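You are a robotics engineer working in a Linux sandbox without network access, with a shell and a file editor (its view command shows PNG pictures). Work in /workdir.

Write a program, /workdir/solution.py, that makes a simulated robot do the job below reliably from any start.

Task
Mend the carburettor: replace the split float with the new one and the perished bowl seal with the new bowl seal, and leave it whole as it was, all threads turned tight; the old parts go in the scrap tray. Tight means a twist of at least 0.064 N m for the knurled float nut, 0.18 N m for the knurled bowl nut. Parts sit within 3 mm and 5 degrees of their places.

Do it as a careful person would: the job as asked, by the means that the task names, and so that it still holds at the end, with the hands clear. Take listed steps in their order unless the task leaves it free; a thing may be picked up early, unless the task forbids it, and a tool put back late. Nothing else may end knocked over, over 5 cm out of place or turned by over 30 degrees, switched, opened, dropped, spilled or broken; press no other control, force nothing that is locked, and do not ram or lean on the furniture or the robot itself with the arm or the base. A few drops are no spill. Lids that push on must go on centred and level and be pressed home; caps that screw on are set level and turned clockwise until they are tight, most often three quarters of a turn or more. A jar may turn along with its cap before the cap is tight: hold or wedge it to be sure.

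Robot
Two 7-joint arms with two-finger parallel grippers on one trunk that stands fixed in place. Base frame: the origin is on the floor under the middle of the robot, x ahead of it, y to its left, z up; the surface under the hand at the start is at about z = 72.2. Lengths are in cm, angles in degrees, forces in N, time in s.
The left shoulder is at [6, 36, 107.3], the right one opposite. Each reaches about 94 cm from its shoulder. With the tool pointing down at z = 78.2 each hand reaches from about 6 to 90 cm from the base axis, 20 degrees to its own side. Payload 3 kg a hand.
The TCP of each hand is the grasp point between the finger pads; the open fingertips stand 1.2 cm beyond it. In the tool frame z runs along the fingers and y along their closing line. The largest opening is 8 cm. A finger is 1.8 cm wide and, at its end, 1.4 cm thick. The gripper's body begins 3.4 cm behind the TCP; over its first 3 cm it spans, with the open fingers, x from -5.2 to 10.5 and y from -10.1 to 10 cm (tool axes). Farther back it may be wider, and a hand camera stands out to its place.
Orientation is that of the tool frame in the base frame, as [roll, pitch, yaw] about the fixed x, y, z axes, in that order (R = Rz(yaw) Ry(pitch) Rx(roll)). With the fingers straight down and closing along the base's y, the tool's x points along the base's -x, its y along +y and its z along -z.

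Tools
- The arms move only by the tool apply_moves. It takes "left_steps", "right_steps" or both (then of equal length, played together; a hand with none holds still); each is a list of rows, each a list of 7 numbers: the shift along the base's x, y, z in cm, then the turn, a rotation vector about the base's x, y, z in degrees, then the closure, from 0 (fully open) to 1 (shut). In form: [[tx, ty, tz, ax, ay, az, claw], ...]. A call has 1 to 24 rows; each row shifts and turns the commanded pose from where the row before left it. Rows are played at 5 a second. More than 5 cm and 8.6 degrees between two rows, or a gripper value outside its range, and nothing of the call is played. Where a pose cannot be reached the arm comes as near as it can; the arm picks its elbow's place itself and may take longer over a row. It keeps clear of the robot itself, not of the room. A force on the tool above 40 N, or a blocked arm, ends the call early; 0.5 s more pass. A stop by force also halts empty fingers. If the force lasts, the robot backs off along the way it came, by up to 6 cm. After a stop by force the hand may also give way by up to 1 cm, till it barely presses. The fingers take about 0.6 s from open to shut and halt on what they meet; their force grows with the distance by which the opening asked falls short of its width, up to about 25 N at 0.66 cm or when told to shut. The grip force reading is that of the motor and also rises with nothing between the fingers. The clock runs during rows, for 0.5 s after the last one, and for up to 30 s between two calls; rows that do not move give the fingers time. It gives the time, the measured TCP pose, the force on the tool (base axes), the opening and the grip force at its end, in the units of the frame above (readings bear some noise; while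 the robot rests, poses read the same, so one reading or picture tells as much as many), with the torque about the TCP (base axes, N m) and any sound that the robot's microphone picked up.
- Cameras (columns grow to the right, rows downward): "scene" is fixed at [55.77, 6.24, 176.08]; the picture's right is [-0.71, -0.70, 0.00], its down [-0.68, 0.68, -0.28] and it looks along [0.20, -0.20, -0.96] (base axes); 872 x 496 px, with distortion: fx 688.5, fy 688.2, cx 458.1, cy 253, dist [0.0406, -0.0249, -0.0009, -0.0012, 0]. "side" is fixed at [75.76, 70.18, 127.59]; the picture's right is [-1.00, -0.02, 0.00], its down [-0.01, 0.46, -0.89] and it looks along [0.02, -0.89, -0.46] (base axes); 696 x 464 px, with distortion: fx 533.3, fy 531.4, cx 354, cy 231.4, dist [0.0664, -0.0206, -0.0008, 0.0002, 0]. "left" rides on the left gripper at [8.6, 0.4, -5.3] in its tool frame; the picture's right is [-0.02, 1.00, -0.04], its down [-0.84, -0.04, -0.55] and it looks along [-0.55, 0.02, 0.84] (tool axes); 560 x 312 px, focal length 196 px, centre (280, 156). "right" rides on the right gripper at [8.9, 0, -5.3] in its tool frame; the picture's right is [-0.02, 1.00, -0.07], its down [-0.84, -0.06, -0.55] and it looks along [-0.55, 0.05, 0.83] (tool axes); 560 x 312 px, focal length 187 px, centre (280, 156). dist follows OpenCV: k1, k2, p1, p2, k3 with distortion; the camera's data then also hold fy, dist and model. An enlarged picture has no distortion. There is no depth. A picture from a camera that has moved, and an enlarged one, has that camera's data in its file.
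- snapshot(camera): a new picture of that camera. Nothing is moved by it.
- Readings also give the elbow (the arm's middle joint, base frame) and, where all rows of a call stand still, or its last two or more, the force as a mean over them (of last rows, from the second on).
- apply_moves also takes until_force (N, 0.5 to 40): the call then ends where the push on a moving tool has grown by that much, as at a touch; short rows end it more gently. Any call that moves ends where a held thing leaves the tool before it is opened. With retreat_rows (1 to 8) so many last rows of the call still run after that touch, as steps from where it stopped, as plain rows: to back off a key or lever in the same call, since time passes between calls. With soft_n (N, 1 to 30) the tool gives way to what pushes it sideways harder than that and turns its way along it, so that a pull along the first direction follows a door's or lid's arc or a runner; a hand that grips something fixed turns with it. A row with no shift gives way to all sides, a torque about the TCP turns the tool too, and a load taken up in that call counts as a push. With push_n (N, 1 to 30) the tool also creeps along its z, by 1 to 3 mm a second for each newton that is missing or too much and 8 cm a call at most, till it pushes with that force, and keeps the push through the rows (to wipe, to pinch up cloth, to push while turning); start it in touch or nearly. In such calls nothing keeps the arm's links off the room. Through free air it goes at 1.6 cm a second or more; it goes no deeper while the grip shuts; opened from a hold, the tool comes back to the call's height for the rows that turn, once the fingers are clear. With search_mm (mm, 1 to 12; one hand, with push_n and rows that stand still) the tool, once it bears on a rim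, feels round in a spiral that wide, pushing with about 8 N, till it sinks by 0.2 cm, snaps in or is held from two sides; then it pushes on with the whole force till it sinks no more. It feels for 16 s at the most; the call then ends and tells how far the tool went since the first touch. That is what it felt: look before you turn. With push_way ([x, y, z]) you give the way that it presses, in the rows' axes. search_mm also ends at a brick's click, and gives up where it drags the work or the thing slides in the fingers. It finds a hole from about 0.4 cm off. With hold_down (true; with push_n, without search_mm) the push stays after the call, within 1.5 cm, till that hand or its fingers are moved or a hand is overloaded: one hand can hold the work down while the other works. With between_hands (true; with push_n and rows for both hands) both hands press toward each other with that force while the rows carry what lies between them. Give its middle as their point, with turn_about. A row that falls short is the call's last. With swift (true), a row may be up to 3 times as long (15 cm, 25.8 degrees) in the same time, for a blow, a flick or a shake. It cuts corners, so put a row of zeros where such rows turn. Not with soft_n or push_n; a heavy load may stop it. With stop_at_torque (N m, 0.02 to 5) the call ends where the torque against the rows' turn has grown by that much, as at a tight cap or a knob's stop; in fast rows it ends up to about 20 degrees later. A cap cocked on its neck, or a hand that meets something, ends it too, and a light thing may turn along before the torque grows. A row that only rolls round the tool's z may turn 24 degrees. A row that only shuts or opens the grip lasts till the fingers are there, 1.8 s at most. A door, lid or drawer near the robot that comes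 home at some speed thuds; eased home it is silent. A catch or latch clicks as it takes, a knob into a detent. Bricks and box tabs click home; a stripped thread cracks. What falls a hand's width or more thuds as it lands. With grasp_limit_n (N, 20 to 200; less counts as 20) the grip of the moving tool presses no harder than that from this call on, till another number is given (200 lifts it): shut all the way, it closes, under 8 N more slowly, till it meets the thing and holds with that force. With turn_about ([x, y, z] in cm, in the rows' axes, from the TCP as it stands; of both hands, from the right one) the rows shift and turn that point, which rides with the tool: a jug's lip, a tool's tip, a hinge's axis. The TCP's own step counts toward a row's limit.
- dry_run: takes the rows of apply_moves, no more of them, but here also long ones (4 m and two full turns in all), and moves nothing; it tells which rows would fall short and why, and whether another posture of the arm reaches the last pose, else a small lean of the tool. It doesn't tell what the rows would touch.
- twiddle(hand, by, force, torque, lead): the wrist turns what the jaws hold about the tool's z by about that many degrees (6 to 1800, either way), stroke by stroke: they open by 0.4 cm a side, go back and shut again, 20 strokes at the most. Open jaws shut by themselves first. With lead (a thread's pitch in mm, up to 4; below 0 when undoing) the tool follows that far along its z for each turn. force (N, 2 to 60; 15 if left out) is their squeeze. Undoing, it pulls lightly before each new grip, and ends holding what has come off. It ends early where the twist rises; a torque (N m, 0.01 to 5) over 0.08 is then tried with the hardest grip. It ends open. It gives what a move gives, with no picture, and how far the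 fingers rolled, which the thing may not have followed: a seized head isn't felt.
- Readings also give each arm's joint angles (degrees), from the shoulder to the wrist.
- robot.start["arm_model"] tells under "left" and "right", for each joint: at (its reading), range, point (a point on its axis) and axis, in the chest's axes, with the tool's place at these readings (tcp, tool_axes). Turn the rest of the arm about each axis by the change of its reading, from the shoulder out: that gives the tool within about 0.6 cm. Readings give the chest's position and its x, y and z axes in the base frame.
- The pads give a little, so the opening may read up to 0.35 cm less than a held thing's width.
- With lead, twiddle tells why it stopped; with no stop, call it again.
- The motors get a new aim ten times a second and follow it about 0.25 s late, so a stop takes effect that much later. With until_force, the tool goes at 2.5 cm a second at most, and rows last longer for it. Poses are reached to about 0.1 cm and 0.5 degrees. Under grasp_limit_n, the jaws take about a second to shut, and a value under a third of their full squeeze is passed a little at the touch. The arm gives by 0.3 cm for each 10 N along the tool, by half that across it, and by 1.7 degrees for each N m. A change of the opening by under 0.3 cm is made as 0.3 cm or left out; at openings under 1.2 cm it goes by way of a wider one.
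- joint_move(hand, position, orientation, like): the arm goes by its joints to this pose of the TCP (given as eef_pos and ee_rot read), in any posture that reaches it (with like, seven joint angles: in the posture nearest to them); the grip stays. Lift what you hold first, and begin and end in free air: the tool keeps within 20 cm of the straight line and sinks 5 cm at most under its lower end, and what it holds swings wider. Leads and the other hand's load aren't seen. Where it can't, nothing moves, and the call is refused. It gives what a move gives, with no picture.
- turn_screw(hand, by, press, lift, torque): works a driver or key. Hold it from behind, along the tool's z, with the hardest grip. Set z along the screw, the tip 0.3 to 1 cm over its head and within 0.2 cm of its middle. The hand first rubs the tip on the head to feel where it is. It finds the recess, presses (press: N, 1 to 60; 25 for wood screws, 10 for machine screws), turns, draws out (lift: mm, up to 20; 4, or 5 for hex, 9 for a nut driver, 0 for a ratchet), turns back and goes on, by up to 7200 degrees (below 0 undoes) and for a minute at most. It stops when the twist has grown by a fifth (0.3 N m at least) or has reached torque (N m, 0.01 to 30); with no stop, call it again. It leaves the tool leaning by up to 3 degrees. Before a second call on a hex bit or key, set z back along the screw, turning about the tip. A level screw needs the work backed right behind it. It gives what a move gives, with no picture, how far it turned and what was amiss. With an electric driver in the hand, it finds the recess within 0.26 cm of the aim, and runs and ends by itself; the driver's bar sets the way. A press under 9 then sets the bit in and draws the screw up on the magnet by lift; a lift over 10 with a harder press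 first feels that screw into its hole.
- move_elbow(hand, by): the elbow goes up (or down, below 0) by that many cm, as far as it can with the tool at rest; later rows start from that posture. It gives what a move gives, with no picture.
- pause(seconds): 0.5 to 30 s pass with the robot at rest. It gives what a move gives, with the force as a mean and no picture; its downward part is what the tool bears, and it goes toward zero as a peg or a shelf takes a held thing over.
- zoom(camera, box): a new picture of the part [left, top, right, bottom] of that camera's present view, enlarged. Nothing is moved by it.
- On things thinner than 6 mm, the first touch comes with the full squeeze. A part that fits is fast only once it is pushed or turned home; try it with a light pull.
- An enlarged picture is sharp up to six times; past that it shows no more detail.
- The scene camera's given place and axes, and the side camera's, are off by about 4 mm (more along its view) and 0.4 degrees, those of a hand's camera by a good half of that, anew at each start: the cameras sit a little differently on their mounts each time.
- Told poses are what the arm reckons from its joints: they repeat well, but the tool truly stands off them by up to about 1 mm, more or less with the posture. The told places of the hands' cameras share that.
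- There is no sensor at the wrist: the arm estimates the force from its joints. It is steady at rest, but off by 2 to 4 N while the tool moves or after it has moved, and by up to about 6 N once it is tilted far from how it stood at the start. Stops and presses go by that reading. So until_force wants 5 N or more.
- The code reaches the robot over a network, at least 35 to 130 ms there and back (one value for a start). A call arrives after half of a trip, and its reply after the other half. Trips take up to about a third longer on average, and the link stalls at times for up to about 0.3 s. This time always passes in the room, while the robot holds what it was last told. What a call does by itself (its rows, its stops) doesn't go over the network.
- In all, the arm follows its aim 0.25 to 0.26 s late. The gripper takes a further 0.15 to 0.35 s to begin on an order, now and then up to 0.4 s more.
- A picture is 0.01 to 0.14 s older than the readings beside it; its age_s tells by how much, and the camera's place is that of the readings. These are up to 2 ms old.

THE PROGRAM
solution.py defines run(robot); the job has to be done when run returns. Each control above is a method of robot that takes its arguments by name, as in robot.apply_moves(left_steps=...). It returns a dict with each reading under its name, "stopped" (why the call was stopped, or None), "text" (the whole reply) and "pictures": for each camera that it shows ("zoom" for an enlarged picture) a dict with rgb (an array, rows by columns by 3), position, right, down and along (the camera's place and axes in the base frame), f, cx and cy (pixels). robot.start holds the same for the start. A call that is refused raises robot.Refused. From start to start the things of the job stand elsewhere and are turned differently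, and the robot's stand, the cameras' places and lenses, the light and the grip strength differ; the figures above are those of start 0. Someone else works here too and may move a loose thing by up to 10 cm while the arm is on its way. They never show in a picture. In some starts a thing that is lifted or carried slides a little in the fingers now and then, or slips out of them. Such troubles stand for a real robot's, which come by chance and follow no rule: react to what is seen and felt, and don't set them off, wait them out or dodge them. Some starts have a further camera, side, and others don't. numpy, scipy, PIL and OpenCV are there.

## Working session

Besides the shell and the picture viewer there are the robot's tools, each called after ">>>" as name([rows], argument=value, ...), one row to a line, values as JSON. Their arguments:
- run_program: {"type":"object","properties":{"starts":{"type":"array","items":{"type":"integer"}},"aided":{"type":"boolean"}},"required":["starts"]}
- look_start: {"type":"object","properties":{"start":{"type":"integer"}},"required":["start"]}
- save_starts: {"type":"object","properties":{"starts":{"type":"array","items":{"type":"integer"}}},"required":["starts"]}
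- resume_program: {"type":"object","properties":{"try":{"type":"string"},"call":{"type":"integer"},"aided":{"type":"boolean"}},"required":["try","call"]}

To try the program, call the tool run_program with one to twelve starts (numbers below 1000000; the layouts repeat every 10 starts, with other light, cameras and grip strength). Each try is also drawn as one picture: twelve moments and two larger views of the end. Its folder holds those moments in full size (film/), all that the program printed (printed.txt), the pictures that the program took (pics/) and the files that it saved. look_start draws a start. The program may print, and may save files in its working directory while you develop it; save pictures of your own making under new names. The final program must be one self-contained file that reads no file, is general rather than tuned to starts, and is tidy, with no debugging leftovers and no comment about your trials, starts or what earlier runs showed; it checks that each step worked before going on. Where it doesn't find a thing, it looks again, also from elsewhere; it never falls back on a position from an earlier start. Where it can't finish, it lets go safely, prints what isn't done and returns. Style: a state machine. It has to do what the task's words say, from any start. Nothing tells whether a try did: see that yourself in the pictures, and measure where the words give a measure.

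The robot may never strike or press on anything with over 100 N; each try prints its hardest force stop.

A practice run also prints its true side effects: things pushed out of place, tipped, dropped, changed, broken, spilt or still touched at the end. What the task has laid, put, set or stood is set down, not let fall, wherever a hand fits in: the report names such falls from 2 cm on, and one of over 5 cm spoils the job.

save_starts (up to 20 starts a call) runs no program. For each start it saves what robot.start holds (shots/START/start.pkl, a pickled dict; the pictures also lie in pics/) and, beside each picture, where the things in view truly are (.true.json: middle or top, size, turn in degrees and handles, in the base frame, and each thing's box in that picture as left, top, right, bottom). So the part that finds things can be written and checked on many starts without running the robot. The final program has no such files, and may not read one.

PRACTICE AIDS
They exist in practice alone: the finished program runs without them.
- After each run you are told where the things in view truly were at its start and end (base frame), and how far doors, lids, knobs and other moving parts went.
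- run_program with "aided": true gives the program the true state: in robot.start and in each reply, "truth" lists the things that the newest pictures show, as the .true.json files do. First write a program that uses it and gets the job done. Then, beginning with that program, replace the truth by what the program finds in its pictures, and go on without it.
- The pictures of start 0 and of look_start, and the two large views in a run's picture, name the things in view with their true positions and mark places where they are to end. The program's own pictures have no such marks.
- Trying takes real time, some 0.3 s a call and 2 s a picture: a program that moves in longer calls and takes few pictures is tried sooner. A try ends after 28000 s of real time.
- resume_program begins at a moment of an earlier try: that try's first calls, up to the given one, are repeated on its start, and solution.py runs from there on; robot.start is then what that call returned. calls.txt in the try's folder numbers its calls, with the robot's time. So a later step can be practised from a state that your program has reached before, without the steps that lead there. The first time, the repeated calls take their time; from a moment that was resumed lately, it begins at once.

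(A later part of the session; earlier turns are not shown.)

View /workdir/v/a.png

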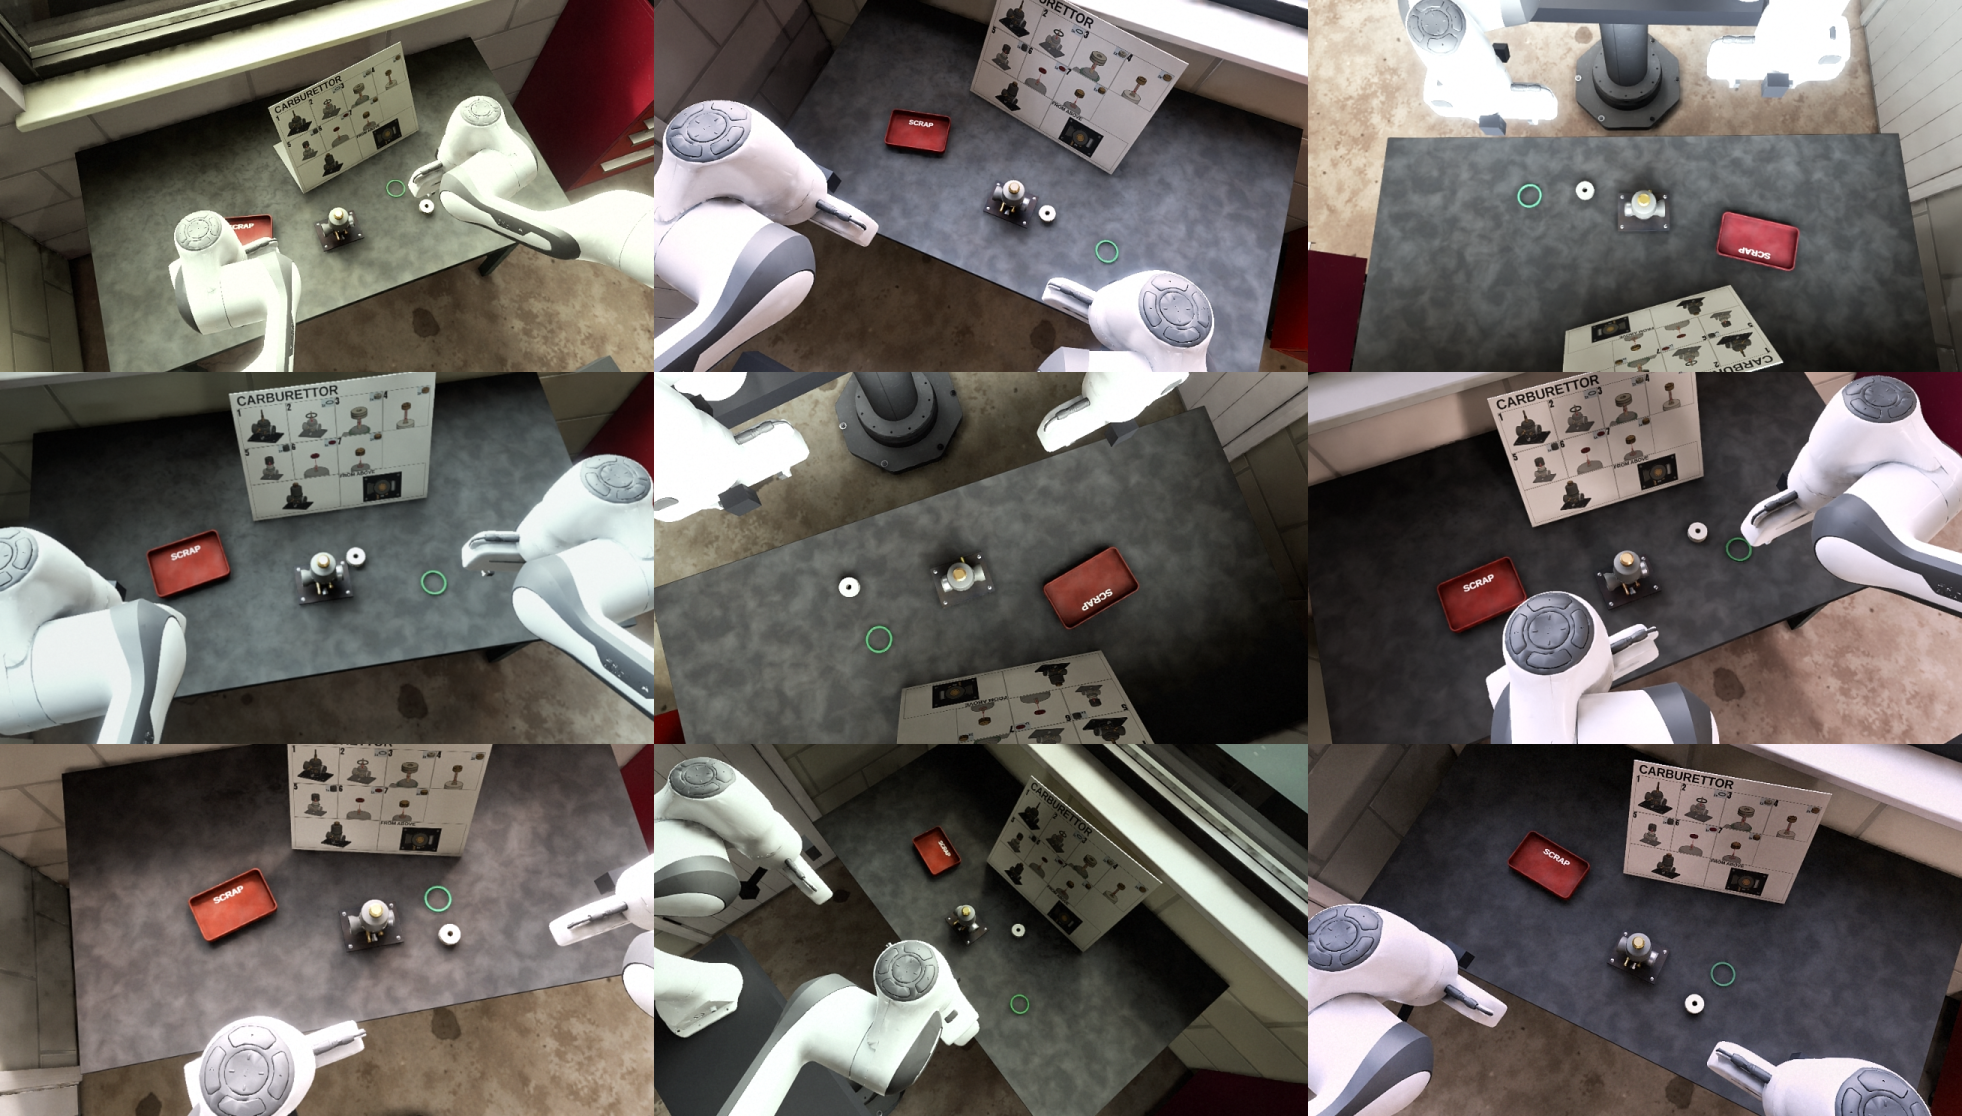

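```bash
cd /workdir && cat > lib.py <<'EOF'
import numpy as np, cv2, pickle, json
from scipy.spatial.transform import Rotation as Rot

def project(pic, P):
    P = np.atleast_2d(np.asarray(P, float)) - pic['position']
    z = P @ np.asarray(pic['along']); x = P @ np.asarray(pic['right']) / z; y = P @ np.asarray(pic['down']) / z
    d = pic.get('dist')
    if d is not None:
        k1, k2, p1, p2, k3 = d
        r2 = x*x + y*y; g = 1 + k1*r2 + k2*r2*r2 + k3*r2**3
        x, y = x*g + 2*p1*x*y + p2*(r2+2*x*x), y*g + p1*(r2+2*y*y) + 2*p2*x*y
    return np.stack([pic['cx'] + pic['f']*x, pic['cy'] + pic.get('fy', pic['f'])*y], -1)

def down(yaw, tilt=0):
    return Rot.from_euler('z', yaw, degrees=True) * Rot.from_euler('y', -tilt, degrees=True) * Rot.from_matrix(np.diag([-1., 1, -1]))

class Arm:
    def __init__(s, robot, side):
        s.r = robot; s.side = side; s.last = robot.start; s.claw = 1 - robot.start[side+'_width']/8
        s.sync()
    def sync(s):
        s.p = s.pos.copy(); s.R = s.rot
    @property
    def pos(s): return np.array(s.last[s.side+'_eef_pos'], float)
    @property
    def rot(s): return Rot.from_euler('xyz', s.last[s.side+'_ee_rot'], degrees=True)
    @property
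    def width(s): return s.last[s.side+'_width']
    @property
    def force(s): return np.array(s.last[s.side+'_ft_force'])
    def show(s, tag=''):
        l = s.last; h = s.side
        print(tag, 't', l['time_s'], 'pos', l[h+'_eef_pos'], 'cmd', np.round(s.p, 2), 'rot', l[h+'_ee_rot'], 'F', l[h+'_ft_force'], 'T', l[h+'_torque'], 'w', l[h+'_width'], 'g', l[h+'_gripper_force'], 'stop', l['stopped'])
    def play(s, rows, **kw):
        s.last = s.r.apply_moves(**{s.side+'_steps': [list(map(float, r)) for r in rows]}, **kw)
        return s.last
    def go(s, p=None, R=None, w=None, step=3.0, settle=0, **kw):
        p = s.p if p is None else np.array(p, float); R = s.R if R is None else R
        if w is not None: s.claw = 1 - w/8
        d = p - s.p; rv = (R * s.R.inv()).as_rotvec(degrees=True)
        n = int(max(1, np.ceil(np.linalg.norm(d)/step), np.ceil(np.linalg.norm(rv)/8)))
        rows = [[*(d/n), *(rv/n), s.claw]]*n + [[0]*6+[s.claw]]*settle
        for i in range(0, len(rows), 24):
            s.play(rows[i:i+24], **kw)
            if s.last['stopped']:
                s.sync(); return s.last
        s.p, s.R = p, R
        return s.last

def truth(rep):
    t = rep['truth']
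    if isinstance(t, dict): t = t['things']
    return {o['name']: o for o in t}

def zoom_at(robot, cam, pic, P, half, aspect=1.0):
    c = project(pic, P)[0]
    dist = (np.asarray(P) - pic['position']) @ np.asarray(pic['along'])
    h = half * pic['f'] / dist
    H, W = pic['rgb'].shape[:2]
    box = [int(max(0, c[0]-h*aspect)), int(max(0, c[1]-h)), int(min(W, c[0]+h*aspect)), int(min(H, c[1]+h))]
    return robot.zoom(camera=cam, box=box)
EOF
cat > e1.py <<'EOF'
def run(robot):
    T = truth(robot.start)
    print(T)
    print(dir(robot))
    P = robot.start['pictures']
    c = np.array(T['float bowl']['centre'])
    r = robot.zoom(camera='scene', box=[110, 0, 470, 250]); print(r['text'], r.keys()); print({k:(v if k!='rgb' else v.shape) for k,v in r['pictures']['zoom'].items()})
    r = zoom_at(robot, 'side', P['side'], c-[0,0,1], 8)
    r = zoom_at(robot, 'scene', P['scene'], c, 8)
    a = Arm(robot, 'right')
    a.go(c + [0, 0, 14], down(0)); a.show()
    print(a.last['text'], a.last.keys(), a.last['pictures'].keys())
    print(truth(a.last))
    r = robot.snapshot(camera='right')
    zoom_at(robot, 'right', r['pictures']['right'], c, 6)
    a.go(c + [0, 0, 7], down(0)); a.show()
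    r = robot.snapshot(camera='right')
    r = zoom_at(robot, 'right', r['pictures']['right'], c, 6)
    print({k:(v if k!='rgb' else v.shape) for k,v in r['pictures']['zoom'].items()})
    zoom_at(robot, 'side', P['side'], c+[0,0,6], 8)
EOF
cat lib.py e1.py > solution.py
```

```text
(no output)
```

>>> run_program(starts=[0], aided=true)

```text
start 0: the program ran to its end; ended at 4 s after 10 calls; force stops 0; side effects: none; picture: runs/002_start0/film.png
truly, at the start (base frame, cm): new bowl seal middle [72.4, -37.3, 72.4], turned -91.0 degrees; new float middle [78.5, -31.0, 73.0], turned -96.0 degrees; float bowl middle [71.2, -14.6, 80.7], turned -105.0 degrees; knurled bowl nut middle [71.2, -14.6, 83.9], turned 50.0 degrees; perished bowl seal middle [71.2, -14.6, 78.6], turned -105.0 degrees; carb scrap top [88.2, 11.3, 72.6], turned -113.0 degrees
truly, at the end (base frame, cm): new bowl seal middle [72.4, -37.3, 72.4], turned -91.0 degrees; new float middle [78.5, -31.0, 73.0], turned -96.0 degrees; float bowl middle [71.2, -14.6, 80.7], turned -105.0 degrees; fibre washer middle [71.2, -14.6, 82.8], turned -105.0 degrees; knurled bowl nut middle [71.2, -14.6, 83.9], turned 50.0 degrees; perished bowl seal middle [71.2, -14.6, 78.6], turned -105.0 degrees; carb scrap top [88.2, 11.3, 72.6], turned -113.0 degrees; leaflet middle [104.8, -11.9, 85.1], turned -111.0 degrees; scrap tray middle [88.2, 11.3, 73.3], turned -113.0 degrees
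, 20.3]
left_elbow: [14.69, 32.91, 138.62]
right_eef_pos: [71.23, -14.5, 94.73]
right_ee_rot: [-179.9, -0.1, 179.9]
right_ft_force: [-0.4, -1.3, -0.7]
right_torque: [0.11, 0.03, -0.08]
right_width: 8.0
right_gripper_force: 0.1
right_joint angles: [9.8, 31.8, 10.1, 92.4, -6.4, 56.5, 22.0]
right_elbow: [28.89, -30.6, 129.9]
right joints allow a turn about the tool's z of: [110.0, -250.0]
chest position: [-0.02, -0.01, 107.29]
chest axes: [[1.0, 0.0, 0.0002], [0.0, 1.0, 0.0], [-0.0002, 0.0, 1.0]] dict_keys(['stopped', 'text', 'time_s', 'left_eef_pos', 'left_ee_rot', 'left_ft_force', 'left_torque', 'left_width', 'left_gripper_force', 'left_joint angles', 'left_elbow', 'right_eef_pos', 'right_ee_rot', 'right_ft_force', 'right_torque', 'right_width', 'right_gripper_force', 'right_joint angles', 'right_elbow', "right joints allow a turn about the tool's z of", 'chest position', 'chest axes', 'truth', 'pictures']) dict_keys([])
{'new bowl seal': {'name': 'new bowl seal', 'centre': [72.4, -37.3, 72.4], 'size': [5.3, 5.3, 0.4], 'yaw': -91.0, 'tilt': 0, 'foot_top_z': [72.2, 72.6]}, 'new float': {'name': 'new float', 'centre': [78.5, -31.0, 73.0], 'size': [3.9, 3.9, 1.5], 'yaw': -96.0, 'tilt': 0, 'foot_top_z': [72.2, 73.7]}, 'float bowl': {'name': 'float bowl', 'centre': [71.2, -14.6, 80.7], 'size': [5.1, 5.1, 3.9], 'yaw': -105.0, 'tilt': 0, 'foot_top_z': [78.7, 82.6]}, 'knurled bowl nut': {'name': 'knurled bowl nut', 'centre': [71.2, -14.6, 83.9], 'size': [2.4, 2.4, 1.5], 'yaw': 50.0, 'tilt': 0, 'foot_top_z': [83.1, 84.6]}, 'perished bowl seal': {'name': 'perished bowl seal', 'centre': [71.2, -14.6, 78.6], 'size': [5.3, 5.3, 0.4], 'yaw': -105.0, 'tilt': 0, 'foot_top_z': [78.4, 78.8]}, 'carb scrap': {'name': 'carb scrap', 'top': [88.2, 11.3, 72.6], 'size': [15.2, 9.9], 'yaw': -113.0},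 'leaflet': {'name': 'leaflet', 'centre': [104.8, -11.9, 85.1], 'size': [41.0, 18.8, 25.9], 'yaw': -111.0, 'tilt': 0, 'foot_top_z': [72.2, 98.1]}, 'scrap tray': {'name': 'scrap tray', 'centre': [88.2, 11.3, 73.3], 'size': [15.7, 10.5, 2.2], 'yaw': -113.0, 'tilt': 0, 'foot_top_z': [72.2, 74.4]}}
 t 4.2 pos [71.25, -14.56, 87.78] cmd [ 71.2 -14.6  87.7] rot [-180.0, 0.0, -180.0] F [-0.3, -0.5, -0.9] T [0.12, 0.09, -0.1] w 8.0 g 0.0 stop None
{'position': array([ 62.26, -14.51,  93.12]), 'right': array([0.0168, 0.9972, 0.0735]), 'down': array([ 0.8358, -0.0544,  0.5463]), 'along': array([ 0.5488,  0.0522, -0.8344]), 'f': 396.3, 'cx': 303.3, 'cy': 140.1, 'age_s': 0.034, 'rgb': (312, 560, 3)}
```

```bash
cd /workdir && ls -R runs/002_start0; cat runs/002_start0/calls.txt; head -c 3000 runs/002_start0/printed.txt; python3 -c "
import cv2,glob
for f in sorted(glob.glob('runs/002_start0/pics/*.png')): print(f, cv2.imread(f).shape)"
```

```text
runs/002_start0:
calls.txt
film
film.png
pics
printed.txt
solution.py

runs/002_start0/film:
00_0s.png
01_0s.png
02_0s.png
03_0s.png
04_0s.png
05_0s.png
06_4s.png
07_4s.png
08_4s.png
09_4s.png
10_4s.png
11_4s.png

runs/002_start0/pics:
000_left.json
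000_left.png
000_right.json
000_right.png
000_scene.json
000_scene.png
000_side.json
000_side.png
001_zoom.json
001_zoom.png
002_zoom.json
002_zoom.png
003_zoom.json
003_zoom.png
005_right.json
005_right.png
006_zoom.json
006_zoom.png
008_right.json
008_right.png
009_zoom.json
009_zoom.png
010_zoom.json
010_zoom.png
1 0.1 s zoom
2 0.1 s zoom
3 0.2 s zoom
4 3.0 s apply_moves
5 3.0 s snapshot
6 3.0 s zoom
7 4.2 s apply_moves
8 4.2 s snapshot
9 4.3 s zoom
10 4.3 s zoom
{'new bowl seal': {'name': 'new bowl seal', 'centre': [72.4, -37.3, 72.4], 'size': [5.3, 5.3, 0.4], 'yaw': -91.0, 'tilt': 0, 'foot_top_z': [72.2, 72.6]}, 'new float': {'name': 'new float', 'centre': [78.5, -31.0, 73.0], 'size': [3.9, 3.9, 1.5], 'yaw': -96.0, 'tilt': 0, 'foot_top_z': [72.2, 73.7]}, 'float bowl': {'name': 'float bowl', 'centre': [71.2, -14.6, 80.7], 'size': [5.1, 5.1, 3.9], 'yaw': -105.0, 'tilt': 0, 'foot_top_z': [78.7, 82.6]}, 'knurled bowl nut': {'name': 'knurled bowl nut', 'centre': [71.2, -14.6, 83.9], 'size': [2.4, 2.4, 1.5], 'yaw': 50.0, 'tilt': 0, 'foot_top_z': [83.1, 84.6]}, 'perished bowl seal': {'name': 'perished bowl seal', 'centre': [71.2, -14.6, 78.6], 'size': [5.3, 5.3, 0.4], 'yaw': -105.0, 'tilt': 0, 'foot_top_z': [78.4, 78.8]}, 'carb scrap': {'name': 'carb scrap', 'top': [88.2, 11.3, 72.6], 'size': [15.2, 9.9], 'yaw': -113.0}}
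['Refused', '__class__', '__copy__', '__deepcopy__', '__delattr__', '__dict__', '__dir__', '__doc__', '__eq__', '__firstlineno__', '__format__', '__ge__', '__getattr__', '__getattribute__', '__getstate__', '__gt__', '__hash__', '__init__', '__init_subclass__', '__le__', '__lt__', '__module__', '__ne__', '__new__', '__reduce__', '__reduce_ex__', '__repr__', '__setattr__', '__sizeof__', '__static_attributes__', '__str__', '__subclasshook__', '__weakref__', '_answer', '_n', 'start']
2.01 times; it has an f, cx and cy of its own dict_keys(['stopped', 'text', '2.01 times; it has an f, cx and cy of its own', 'truth', 'pictures'])
{'position': array([ 55.77,   6.24, 176.08]), 'right': array([-0.7096, -0.7046,  0.    ]), 'down': array([-0.6769,  0.6816, -0.2779]), 'along': array([ 0.1958, -0.1972, -0.9606]), 'f': 1384.2, 'cx': 770.2, 'cy': 505.7, 'age_s': 0.075, 'rgb': (500, 872, 3)}
 t 3.0 pos [71.23, -14.5, 94.73] cmd [ 71.2 -14.6  94.7] rot [-179.9, -0.1, 179.9] F [-0.4, -1.3, -0.7] T [0.11, 0.03, -0.08] w 8.0 g 0.1 stop None
time_s: 3.0
left_eef_pos: [58.51, 16.67, 107.77]
left_ee_rot: [-180.0, 0.0, 179.9]
left_ft_force: [-1.3, 0.1, 0.2]
left_torque: [0.05, -0.07, 0.01]
left_width: 8.0
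left_gripper_force: 0.1
left_joint angles: [13.4, 1.8, 6.9, 115.3, -0.2, 62.8, 20.3]
left_elbow: [14.69, 32.91, 138.62]
right_eef_pos: [71.23, -14.5, 94.73]
right_ee_rot: [-179.9, -0.1, 179.9]
right_ft_force: [-0.4, -1.3, -0.7]
right_torque: [0.11, 0.03, -0.08]
right_width: 8.0
right_gripper_force: 0.1
right_joint angles: [9.8, 31.8, 10.1, 92.4, -6.4, 56.5, 22.0]
right_elbow: [28.89, -30.6, 129.9]
right joints allow a turn about the tool's z of: [110.0, -250.0]
chest position: [-0.02, -0.01, 107.29]
chest axes: [[1.0, 0.0, 0.0002], [0.0, 1.0, 0.0], [-0.0002, 0.0, 1.0]] dict_keys(['stopped', 'text', 'time_s', 'left_eef_pos', 'left_ee_rot', 'left_ft_force', 'left_torque', 'left_width', 'left_gripper_force', 'left_joint angles', 'left_elbow', 'right_eef_pos', 'right_ee_rot', 'right_ft_force', 'right_torque', 'right_width', 'right_gripper_force', 'right_joint angles', 'right_elbow', "right joints allow a turn about the runs/002_start0/pics/000_left.png (312, 560, 3)
runs/002_start0/pics/000_right.png (312, 560, 3)
runs/002_start0/pics/000_scene.png (496, 872, 3)
runs/002_start0/pics/000_side.png (464, 696, 3)
runs/002_start0/pics/001_zoom.png (500, 872, 3)
runs/002_start0/pics/002_zoom.png (460, 696, 3)
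runs/002_start0/pics/003_zoom.png (500, 872, 3)
runs/002_start0/pics/005_right.png (312, 560, 3)
runs/002_start0/pics/006_zoom.png (312, 560, 3)
runs/002_start0/pics/008_right.png (312, 560, 3)
runs/002_start0/pics/009_zoom.png (312, 560, 3)
runs/002_start0/pics/010_zoom.png (460, 696, 3)
```

```bash
cd /workdir && cat > mont.py <<'EOF'
import sys,cv2,numpy as np,os
def mont(files,out='v/a.png',cols=2,w=None,labels=None):
    ims=[cv2.imread(f) if isinstance(f,str) else f for f in files]
    if w: ims=[cv2.resize(i,(w,int(i.shape[0]*w/i.shape[1])),interpolation=cv2.INTER_AREA if w<i.shape[1] else cv2.INTER_CUBIC) for i in ims]
    H=max(i.shape[0] for i in ims);W=max(i.shape[1] for i in ims)
    rows=(len(ims)+cols-1)//cols
    o=np.zeros((rows*H,cols*W,3),np.uint8)
    for k,i in enumerate(ims):
        i=i.copy()
        if i.ndim==2: i=cv2.cvtColor(i,cv2.COLOR_GRAY2BGR)
        t=labels[k] if labels else (os.path.basename(files[k])[:-4] if isinstance(files[k],str) else '')
        cv2.putText(i,t,(3,14),0,0.5,(0,255,255),1)
        o[k//cols*H:k//cols*H+i.shape[0],k%cols*W:k%cols*W+i.shape[1]]=i
    cv2.imwrite(out,o)
if __name__=='__main__':
    cols=int(sys.argv[1]);w=int(sys.argv[2]) or None
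    mont(sys.argv[3:],cols=cols,w=w)
EOF
cd runs/002_start0/pics && cd /workdir && d=runs/002_start0/pics; python3 mont.py 2 800 $d/001_zoom.png $d/002_zoom.png $d/008_right.png $d/009_zoom.png $d/003_zoom.png $d/010_zoom.png
```

```text
(no output)
```

View /workdir/v/a.png

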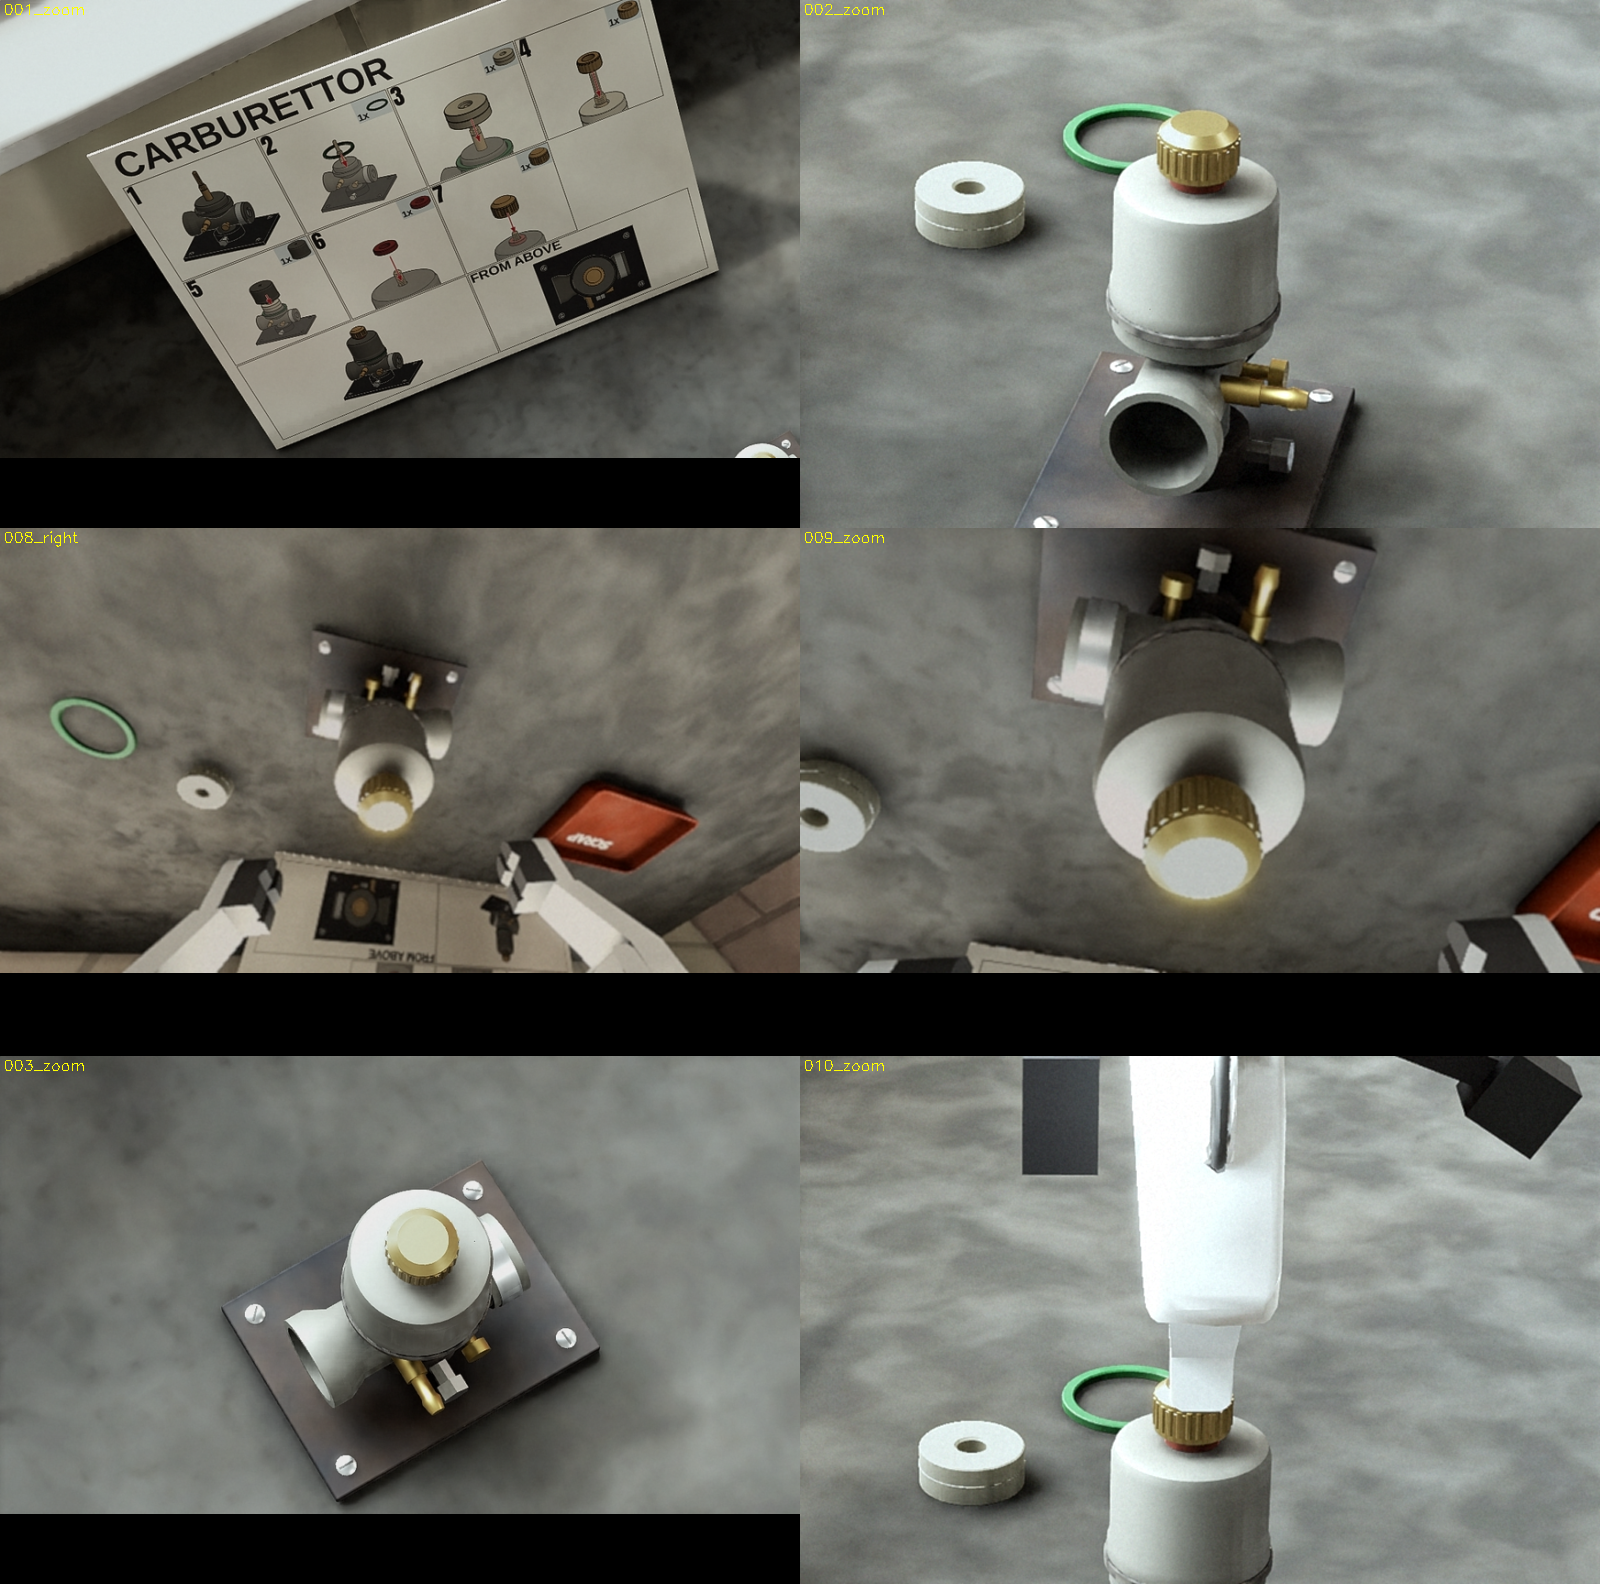

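```bash
cd /workdir && cat >> lib.py <<'EOF'

def extra(rep):
    skip = ('time_s', 'left_', 'right_', 'chest')
    return ' | '.join(l for l in rep['text'].split('\n') if not l.startswith(skip))

def tshow(robot, *names, cam='side'):
    T = truth(robot.snapshot(camera=cam))
    for n, o in T.items():
        if not names or any(k in n for k in names):
            print('    ', n, o.get('centre'), o.get('size'), o.get('yaw'), o.get('tilt'), o.get('foot_top_z'))
    return T
EOF
cat > e2.py <<'EOF'
def run(robot):
    T = truth(robot.start)
    P = robot.start['pictures']
    n = T['knurled bowl nut']; c = np.array(n['centre']); tz = 72.2
    a = Arm(robot, 'right')
    a.go(c + [0, 0, 5], down(0), w=4); a.show()
    a.go([c[0], c[1], n['foot_top_z'][0]+1.3], step=1); a.show()
    for k in range(6):
        a.last = robot.twiddle(hand='right', by=-360, force=25, lead=-1.5); a.sync(); a.show('tw'); print(extra(a.last))
        tshow(robot, 'nut', 'washer')
        zoom_at(robot, 'side', P['side'], c, 4)
        if a.width < 2.6: break
    a.claw = 1
    a.go(a.p + [0, 0, 3], step=1); a.show()
    zoom_at(robot, 'side', P['side'], c+[0,0,1], 4)
    r = robot.snapshot(camera='right')
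    zoom_at(robot, 'right', r['pictures']['right'], a.p-[0,0,2], 4)
    tshow(robot, 'nut', 'washer')
EOF
cat lib.py e2.py > solution.py
```

```text
(no output)
```

>>> run_program(starts=[0], aided=true)

```text
start 0: the program ran to its end; ended at 191 s after 25 calls; force stops 0; side effects: the hand isn't clear of carb nut; carb nut was turned back after it was tightened; picture: runs/003_start0/film.png
truly, at the start (base frame, cm): new bowl seal middle [72.4, -37.3, 72.4], turned -91.0 degrees; new float middle [78.5, -31.0, 73.0], turned -96.0 degrees; float bowl middle [71.2, -14.6, 80.7], turned -105.0 degrees; knurled bowl nut middle [71.2, -14.6, 83.9], turned 50.0 degrees; perished bowl seal middle [71.2, -14.6, 78.6], turned -105.0 degrees; carb scrap top [88.2, 11.3, 72.6], turned -113.0 degrees
truly, at the end (base frame, cm): new bowl seal middle [72.4, -37.3, 72.4], turned -91.0 degrees; new float middle [78.5, -31.0, 73.0], turned -96.0 degrees; float bowl middle [71.2, -14.6, 80.7], turned -105.0 degrees; fibre washer middle [71.2, -14.6, 82.8], turned -105.0 degrees; knurled bowl nut middle [71.2, -14.6, 84.4], turned 46.0 degrees; perished bowl seal middle [71.2, -14.6, 78.6], turned -105.0 degrees; carb scrap top [88.2, 11.3, 72.6], turned -113.0 degrees; leaflet middle [104.8, -11.9, 85.1], turned -111.0 degrees; scrap tray middle [88.2, 11.3, 73.3], turned -113.0 degrees
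] T [0.09, 0.1, -0.08] w 4.0 g 0.1 stop None
 t 4.5 pos [71.25, -14.57, 84.45] cmd [ 71.2 -14.6  84.4] rot [-180.0, -0.1, -180.0] F [-0.7, -0.3, 1.5] T [0.11, 0.05, 0.11] w 4.0 g 0.0 stop None
tw t 28.7 pos [71.25, -14.67, 84.55] cmd [ 71.25 -14.67  84.55] rot [179.8, -0.2, 0.3] F [-0.2, -0.4, -0.3] T [-0.02, 0.04, 0.0] w 3.58 g 0.0 stop None
fingers rolled: -360.0 | strokes: 3
     knurled bowl nut [71.2, -14.6, 83.9] [2.4, 2.4, 1.5] 49.0 0 [83.2, 84.7]
tw t 61.1 pos [71.17, -14.65, 84.66] cmd [ 71.17 -14.65  84.66] rot [179.8, -0.1, 0.7] F [-0.5, -0.1, 0.6] T [-0.02, 0.11, 0.03] w 3.58 g 0.0 stop None
fingers rolled: -360.0 | strokes: 3
     knurled bowl nut [71.2, -14.6, 84.0] [2.4, 2.4, 1.5] 47.0 0 [83.3, 84.8]
tw t 93.5 pos [71.17, -14.67, 84.77] cmd [ 71.17 -14.67  84.77] rot [179.7, -0.3, 0.6] F [0.1, 0.2, 0.2] T [0.05, 0.2, -0.01] w 3.58 g 0.0 stop None
fingers rolled: -360.0 | strokes: 3
     fibre washer [71.2, -14.6, 82.8] [1.7, 1.7, 0.4] -105.0 0 [82.6, 83.0]
     knurled bowl nut [71.2, -14.6, 84.1] [2.4, 2.4, 1.5] 46.0 0 [83.4, 84.9]
tw t 125.4 pos [71.19, -14.68, 84.93] cmd [ 71.19 -14.68  84.93] rot [180.0, -0.6, 1.1] F [-0.4, -0.7, 0.2] T [-0.08, 0.0, -0.01] w 3.58 g 0.1 stop None
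fingers rolled: -360.0 | strokes: 3
     fibre washer [71.2, -14.6, 82.8] [1.7, 1.7, 0.4] -105.0 0 [82.6, 83.0]
     knurled bowl nut [71.2, -14.6, 84.2] [2.4, 2.4, 1.5] 46.0 0 [83.5, 85.0]
tw t 157.5 pos [71.19, -14.68, 85.04] cmd [ 71.19 -14.68  85.04] rot [-179.7, -0.6, 0.9] F [0.3, -0.1, -0.7] T [-0.17, 0.16, 0.05] w 3.58 g 0.1 stop None
fingers rolled: -360.0 | strokes: 3
     fibre washer [71.2, -14.6, 82.8] [1.7, 1.7, 0.4] -105.0 0 [82.6, 83.0]
     knurled bowl nut [71.2, -14.6, 84.3] [2.4, 2.4, 1.5] 46.0 0 [83.6, 85.1]
tw t 189.9 pos [71.16, -14.66, 85.15] cmd [ 71.16 -14.66  85.15] rot [-179.6, -0.8, 1.1] F [-0.7, -1.8, 0.3] T [0.16, 0.08, -0.12] w 3.58 g 0.1 stop None
fingers rolled: -360.0 | strokes: 3
     fibre washer [71.2, -14.6, 82.8] [1.7, 1.7, 0.4] -105.0 0 [82.6, 83.0]
     knurled bowl nut [71.2, -14.6, 84.4] [2.4, 2.4, 1.5] 46.0 0 [83.7, 85.2]
 t 191.1 pos [71.17, -14.65, 88.2] cmd [ 71.17 -14.65  88.2 ] rot [-179.5, -0.9, 1.1] F [-1.0, 0.0, -1.2] T [-0.04, 0.03, -0.07] w 0.0 g 20.1 stop stopped in row 3 (right hand): the held thing left the tool; the commanded pose is now the measured one
     fibre washer [71.2, -14.6, 82.8] [1.7, 1.7, 0.4] -105.0 0 [82.6, 83.0]
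     knurled bowl nut [71.2, -14.6, 84.4] [2.4, 2.4, 1.5] 46.0 0 [83.7, 85.2]
```

```bash
cd /workdir; cat runs/003_start0/calls.txt | tail -8; d=runs/003_start0/pics; ls $d | tr '\n' ' '; python3 mont.py 3 520 $d/020_zoom.png $d/022_zoom.png $d/024_zoom.png
```

```text
18 189.9 s twiddle
19 190.0 s snapshot
20 190.0 s zoom
21 191.1 s apply_moves
22 191.1 s zoom
23 191.2 s snapshot
24 191.2 s zoom
25 191.3 s snapshot
000_left.json 000_left.png 000_right.json 000_right.png 000_scene.json 000_scene.png 000_side.json 000_side.png 005_side.json 005_side.png 006_zoom.json 006_zoom.png 009_side.json 009_side.png 010_zoom.json 010_zoom.png 013_side.json 013_side.png 014_zoom.json 014_zoom.png 017_side.json 017_side.png 018_zoom.json 018_zoom.png 021_side.json 021_side.png 022_zoom.json 022_zoom.png 025_side.json 025_side.png 026_zoom.json 026_zoom.png 028_zoom.json 028_zoom.png 029_right.json 029_right.png 030_zoom.json 030_zoom.png 031_side.json 031_side.png [ WARN:0@0.010] global loadsave.cpp:275 findDecoder imread_('runs/003_start0/pics/020_zoom.png'): can't open/read file: check file path/integrity
[ WARN:0@0.023] global loadsave.cpp:275 findDecoder imread_('runs/003_start0/pics/024_zoom.png'): can't open/read file: check file path/integrity
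Traceback (most recent call last):
  File "/workdir/mont.py", line 17, in <module>
    mont(sys.argv[3:],cols=cols,w=w)
    ~~~~^^^^^^^^^^^^^^^^^^^^^^^^^^^^
  File "/workdir/mont.py", line 4, in mont
    if w: ims=[cv2.resize(i,(w,int(i.shape[0]*w/i.shape[1])),interpolation=cv2.INTER_AREA if w<i.shape[1] else cv2.INTER_CUBIC) for i in ims]
                                   ^^^^^^^
AttributeError: 'NoneType' object has no attribute 'shape'
```

View /workdir/v/a.png

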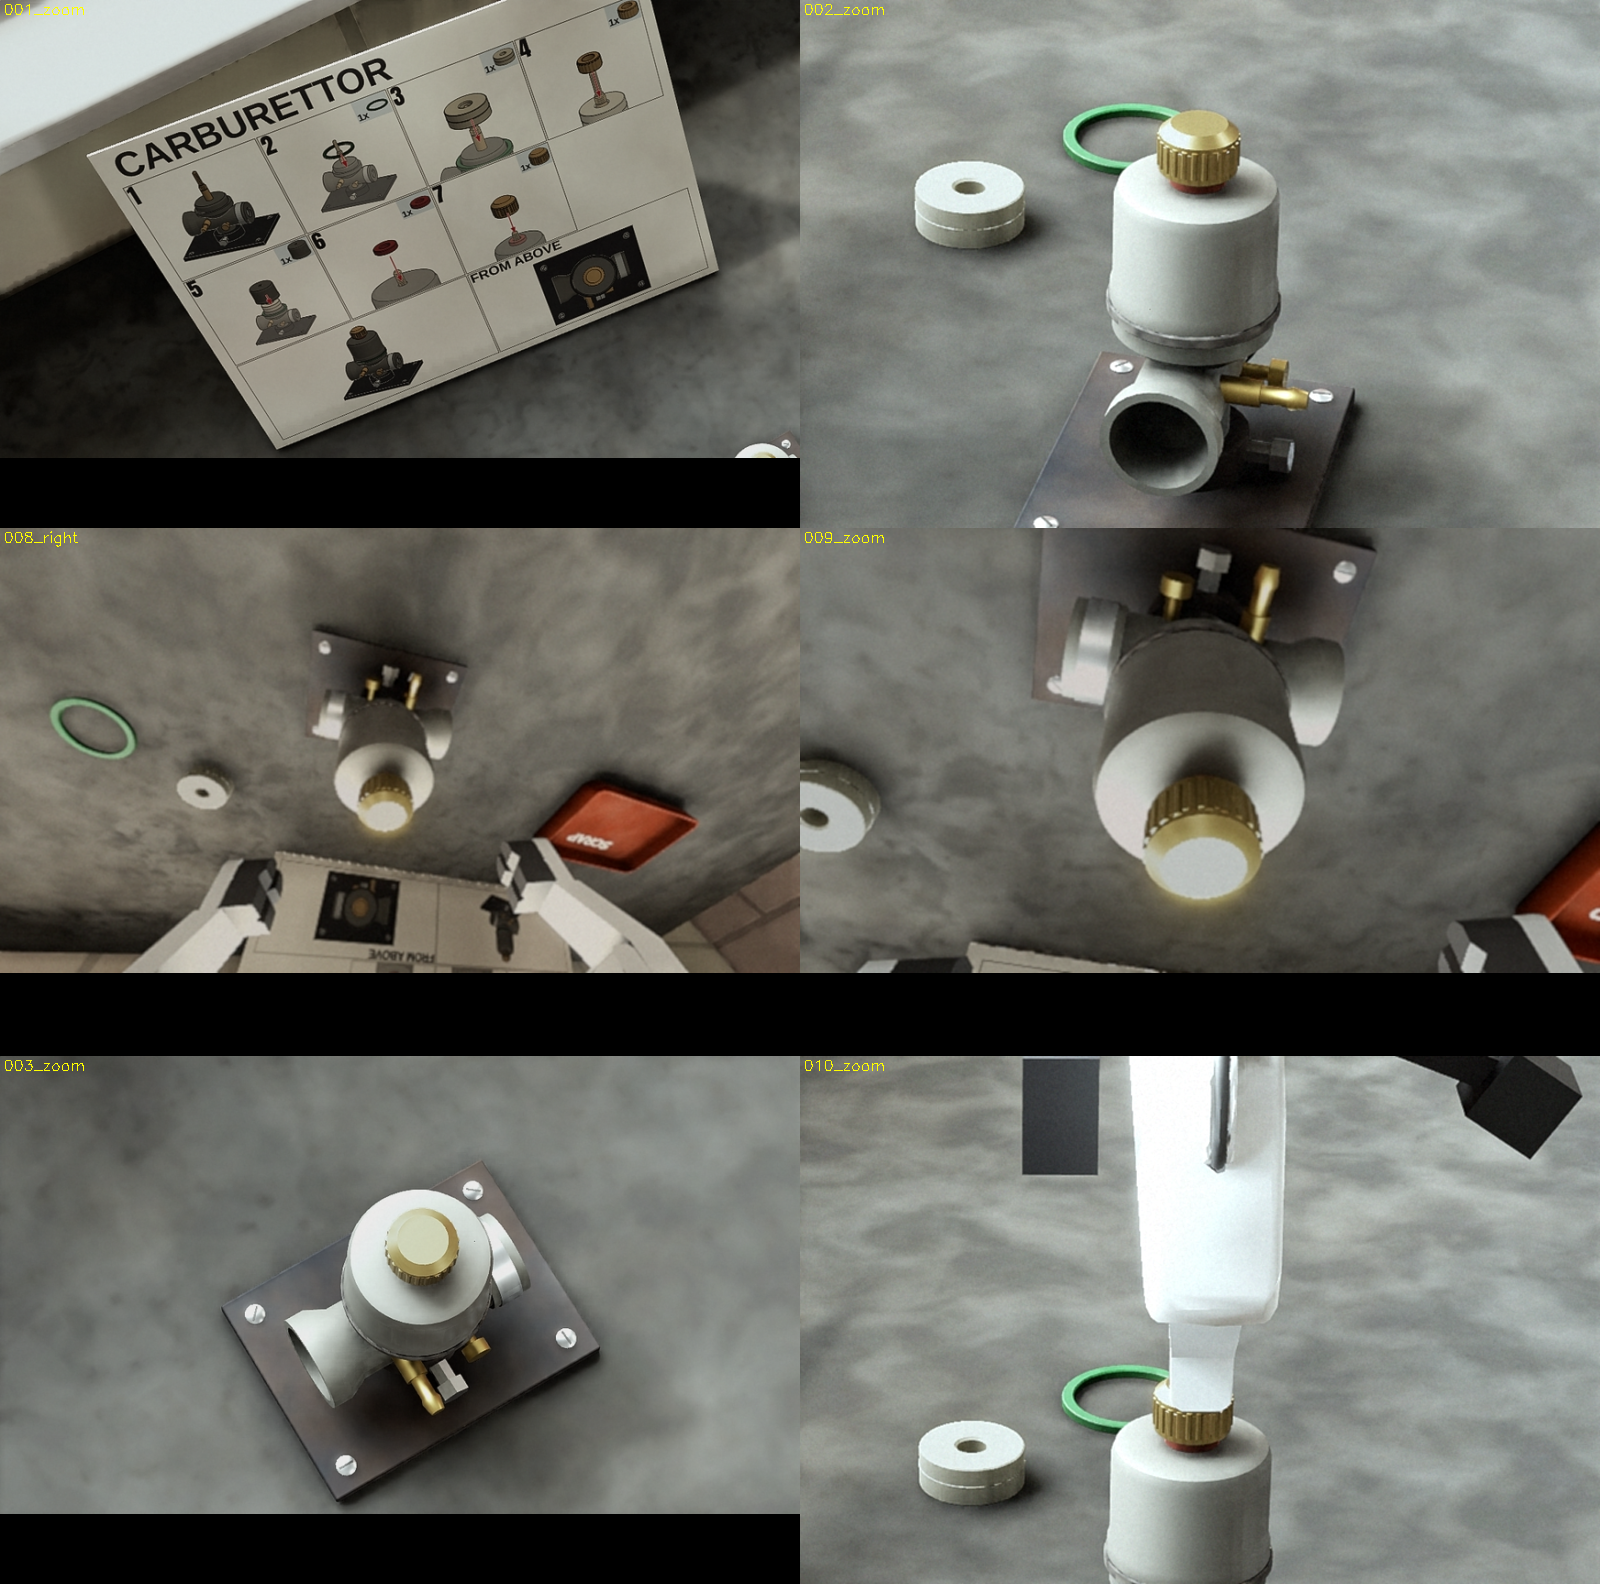

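```bash
cd /workdir && cat > e3.py <<'EOF'
def run(robot):
    r = robot.snapshot(camera='side'); P = r['pictures']; T = truth(r)
    n = T['knurled bowl nut']; c = np.array(n['centre']); tz = 72.2
    a = Arm(robot, 'right')
    for k in range(3):
        a.last = robot.twiddle(hand='right', by=-1080, force=25, lead=-1.0); a.sync(); a.show('tw'); print(extra(a.last))
        tshow(robot, 'nut', 'washer')
        if a.width < 2.6: break
    a.claw = 1
    a.go(a.p + [0, 0, 3], step=1); a.show()
    zoom_at(robot, 'side', P['side'], c+[0,0,1], 4)
    r = robot.snapshot(camera='right')
    zoom_at(robot, 'right', r['pictures']['right'], a.p-[0,0,2], 4)
    tshow(robot, 'nut', 'washer')
EOF
cat lib.py e3.py > solution.py
```

```text
(no output)
```

>>> resume_program(try="003_start0", call=18, aided=true)

```text
start 0: the program ran to its end; ended at 222 s after 8 calls; force stops 0; side effects: carb nut is still touched; picture: runs/004_start0/film.png
truly, at the start (base frame, cm): new bowl seal middle [72.4, -37.3, 72.4], turned -91.0 degrees; new float middle [78.5, -31.0, 73.0], turned -96.0 degrees; float bowl middle [71.2, -14.6, 80.7], turned -105.0 degrees; knurled bowl nut middle [71.2, -14.6, 83.9], turned 50.0 degrees; perished bowl seal middle [71.2, -14.6, 78.6], turned -105.0 degrees; carb scrap top [88.2, 11.3, 72.6], turned -113.0 degrees
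truly, at the end (base frame, cm): new bowl seal middle [72.4, -37.3, 72.4], turned -91.0 degrees; new float middle [78.5, -31.0, 73.0], turned -96.0 degrees; float bowl middle [71.2, -14.6, 80.7], turned -105.0 degrees; fibre washer middle [71.2, -14.6, 82.8], turned -105.0 degrees; knurled bowl nut middle [71.1, -14.7, 88.0], turned 96.0 degrees; perished bowl seal middle [71.2, -14.6, 78.6], turned -105.0 degrees; carb scrap top [88.2, 11.3, 72.6], turned -113.0 degrees; leaflet middle [104.8, -11.9, 85.1], turned -111.0 degrees; scrap tray middle [88.2, 11.3, 73.3], turned -113.0 degrees
tw t 220.3 pos [71.19, -14.72, 85.72] cmd [ 71.19 -14.72  85.72] rot [180.0, -1.2, 51.2] F [-0.7, -0.6, -2.1] T [-0.05, -0.13, -0.21] w 2.27 g 25.6 stop it has come off its thread and is still held
fingers rolled: -410.0 | strokes: 3 | stopped: it has come off its thread and is still held
     fibre washer [71.2, -14.6, 82.8] [1.7, 1.7, 0.4] -105.0 0 [82.6, 83.0]
     knurled bowl nut [71.2, -14.7, 85.0] [2.4, 2.4, 1.5] 96.0 2 [84.2, 85.8]
 t 221.5 pos [71.12, -14.72, 88.75] cmd [ 71.19 -14.72  88.72] rot [180.0, -1.2, 51.2] F [-1.0, 0.6, -2.0] T [0.0, -0.07, -0.15] w 2.27 g 24.9 stop None
     fibre washer [71.2, -14.6, 82.8] [1.7, 1.7, 0.4] -105.0 0 [82.6, 83.0]
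     knurled bowl nut [71.1, -14.7, 88.0] [2.4, 2.4, 1.5] 96.0 2 [87.2, 88.8]
```

```bash
cd /workdir; ls runs; d=$(ls -d runs/* | tail -1); cat $d/calls.txt | tail; ls $d/pics | grep png | tr '\n' ' '; python3 mont.py 2 600 $(ls $d/pics/*zoom.png | tail -2)
```

```text
002_start0
003_start0
004_start0
17 157.6 s zoom
18 189.9 s twiddle
19 190.0 s snapshot
20 220.3 s twiddle
21 220.4 s snapshot
22 221.5 s apply_moves
23 221.6 s zoom
24 221.6 s snapshot
25 221.7 s zoom
26 221.7 s snapshot
026_side.png 029_side.png 031_zoom.png 032_right.png 033_zoom.png 034_side.png 
```

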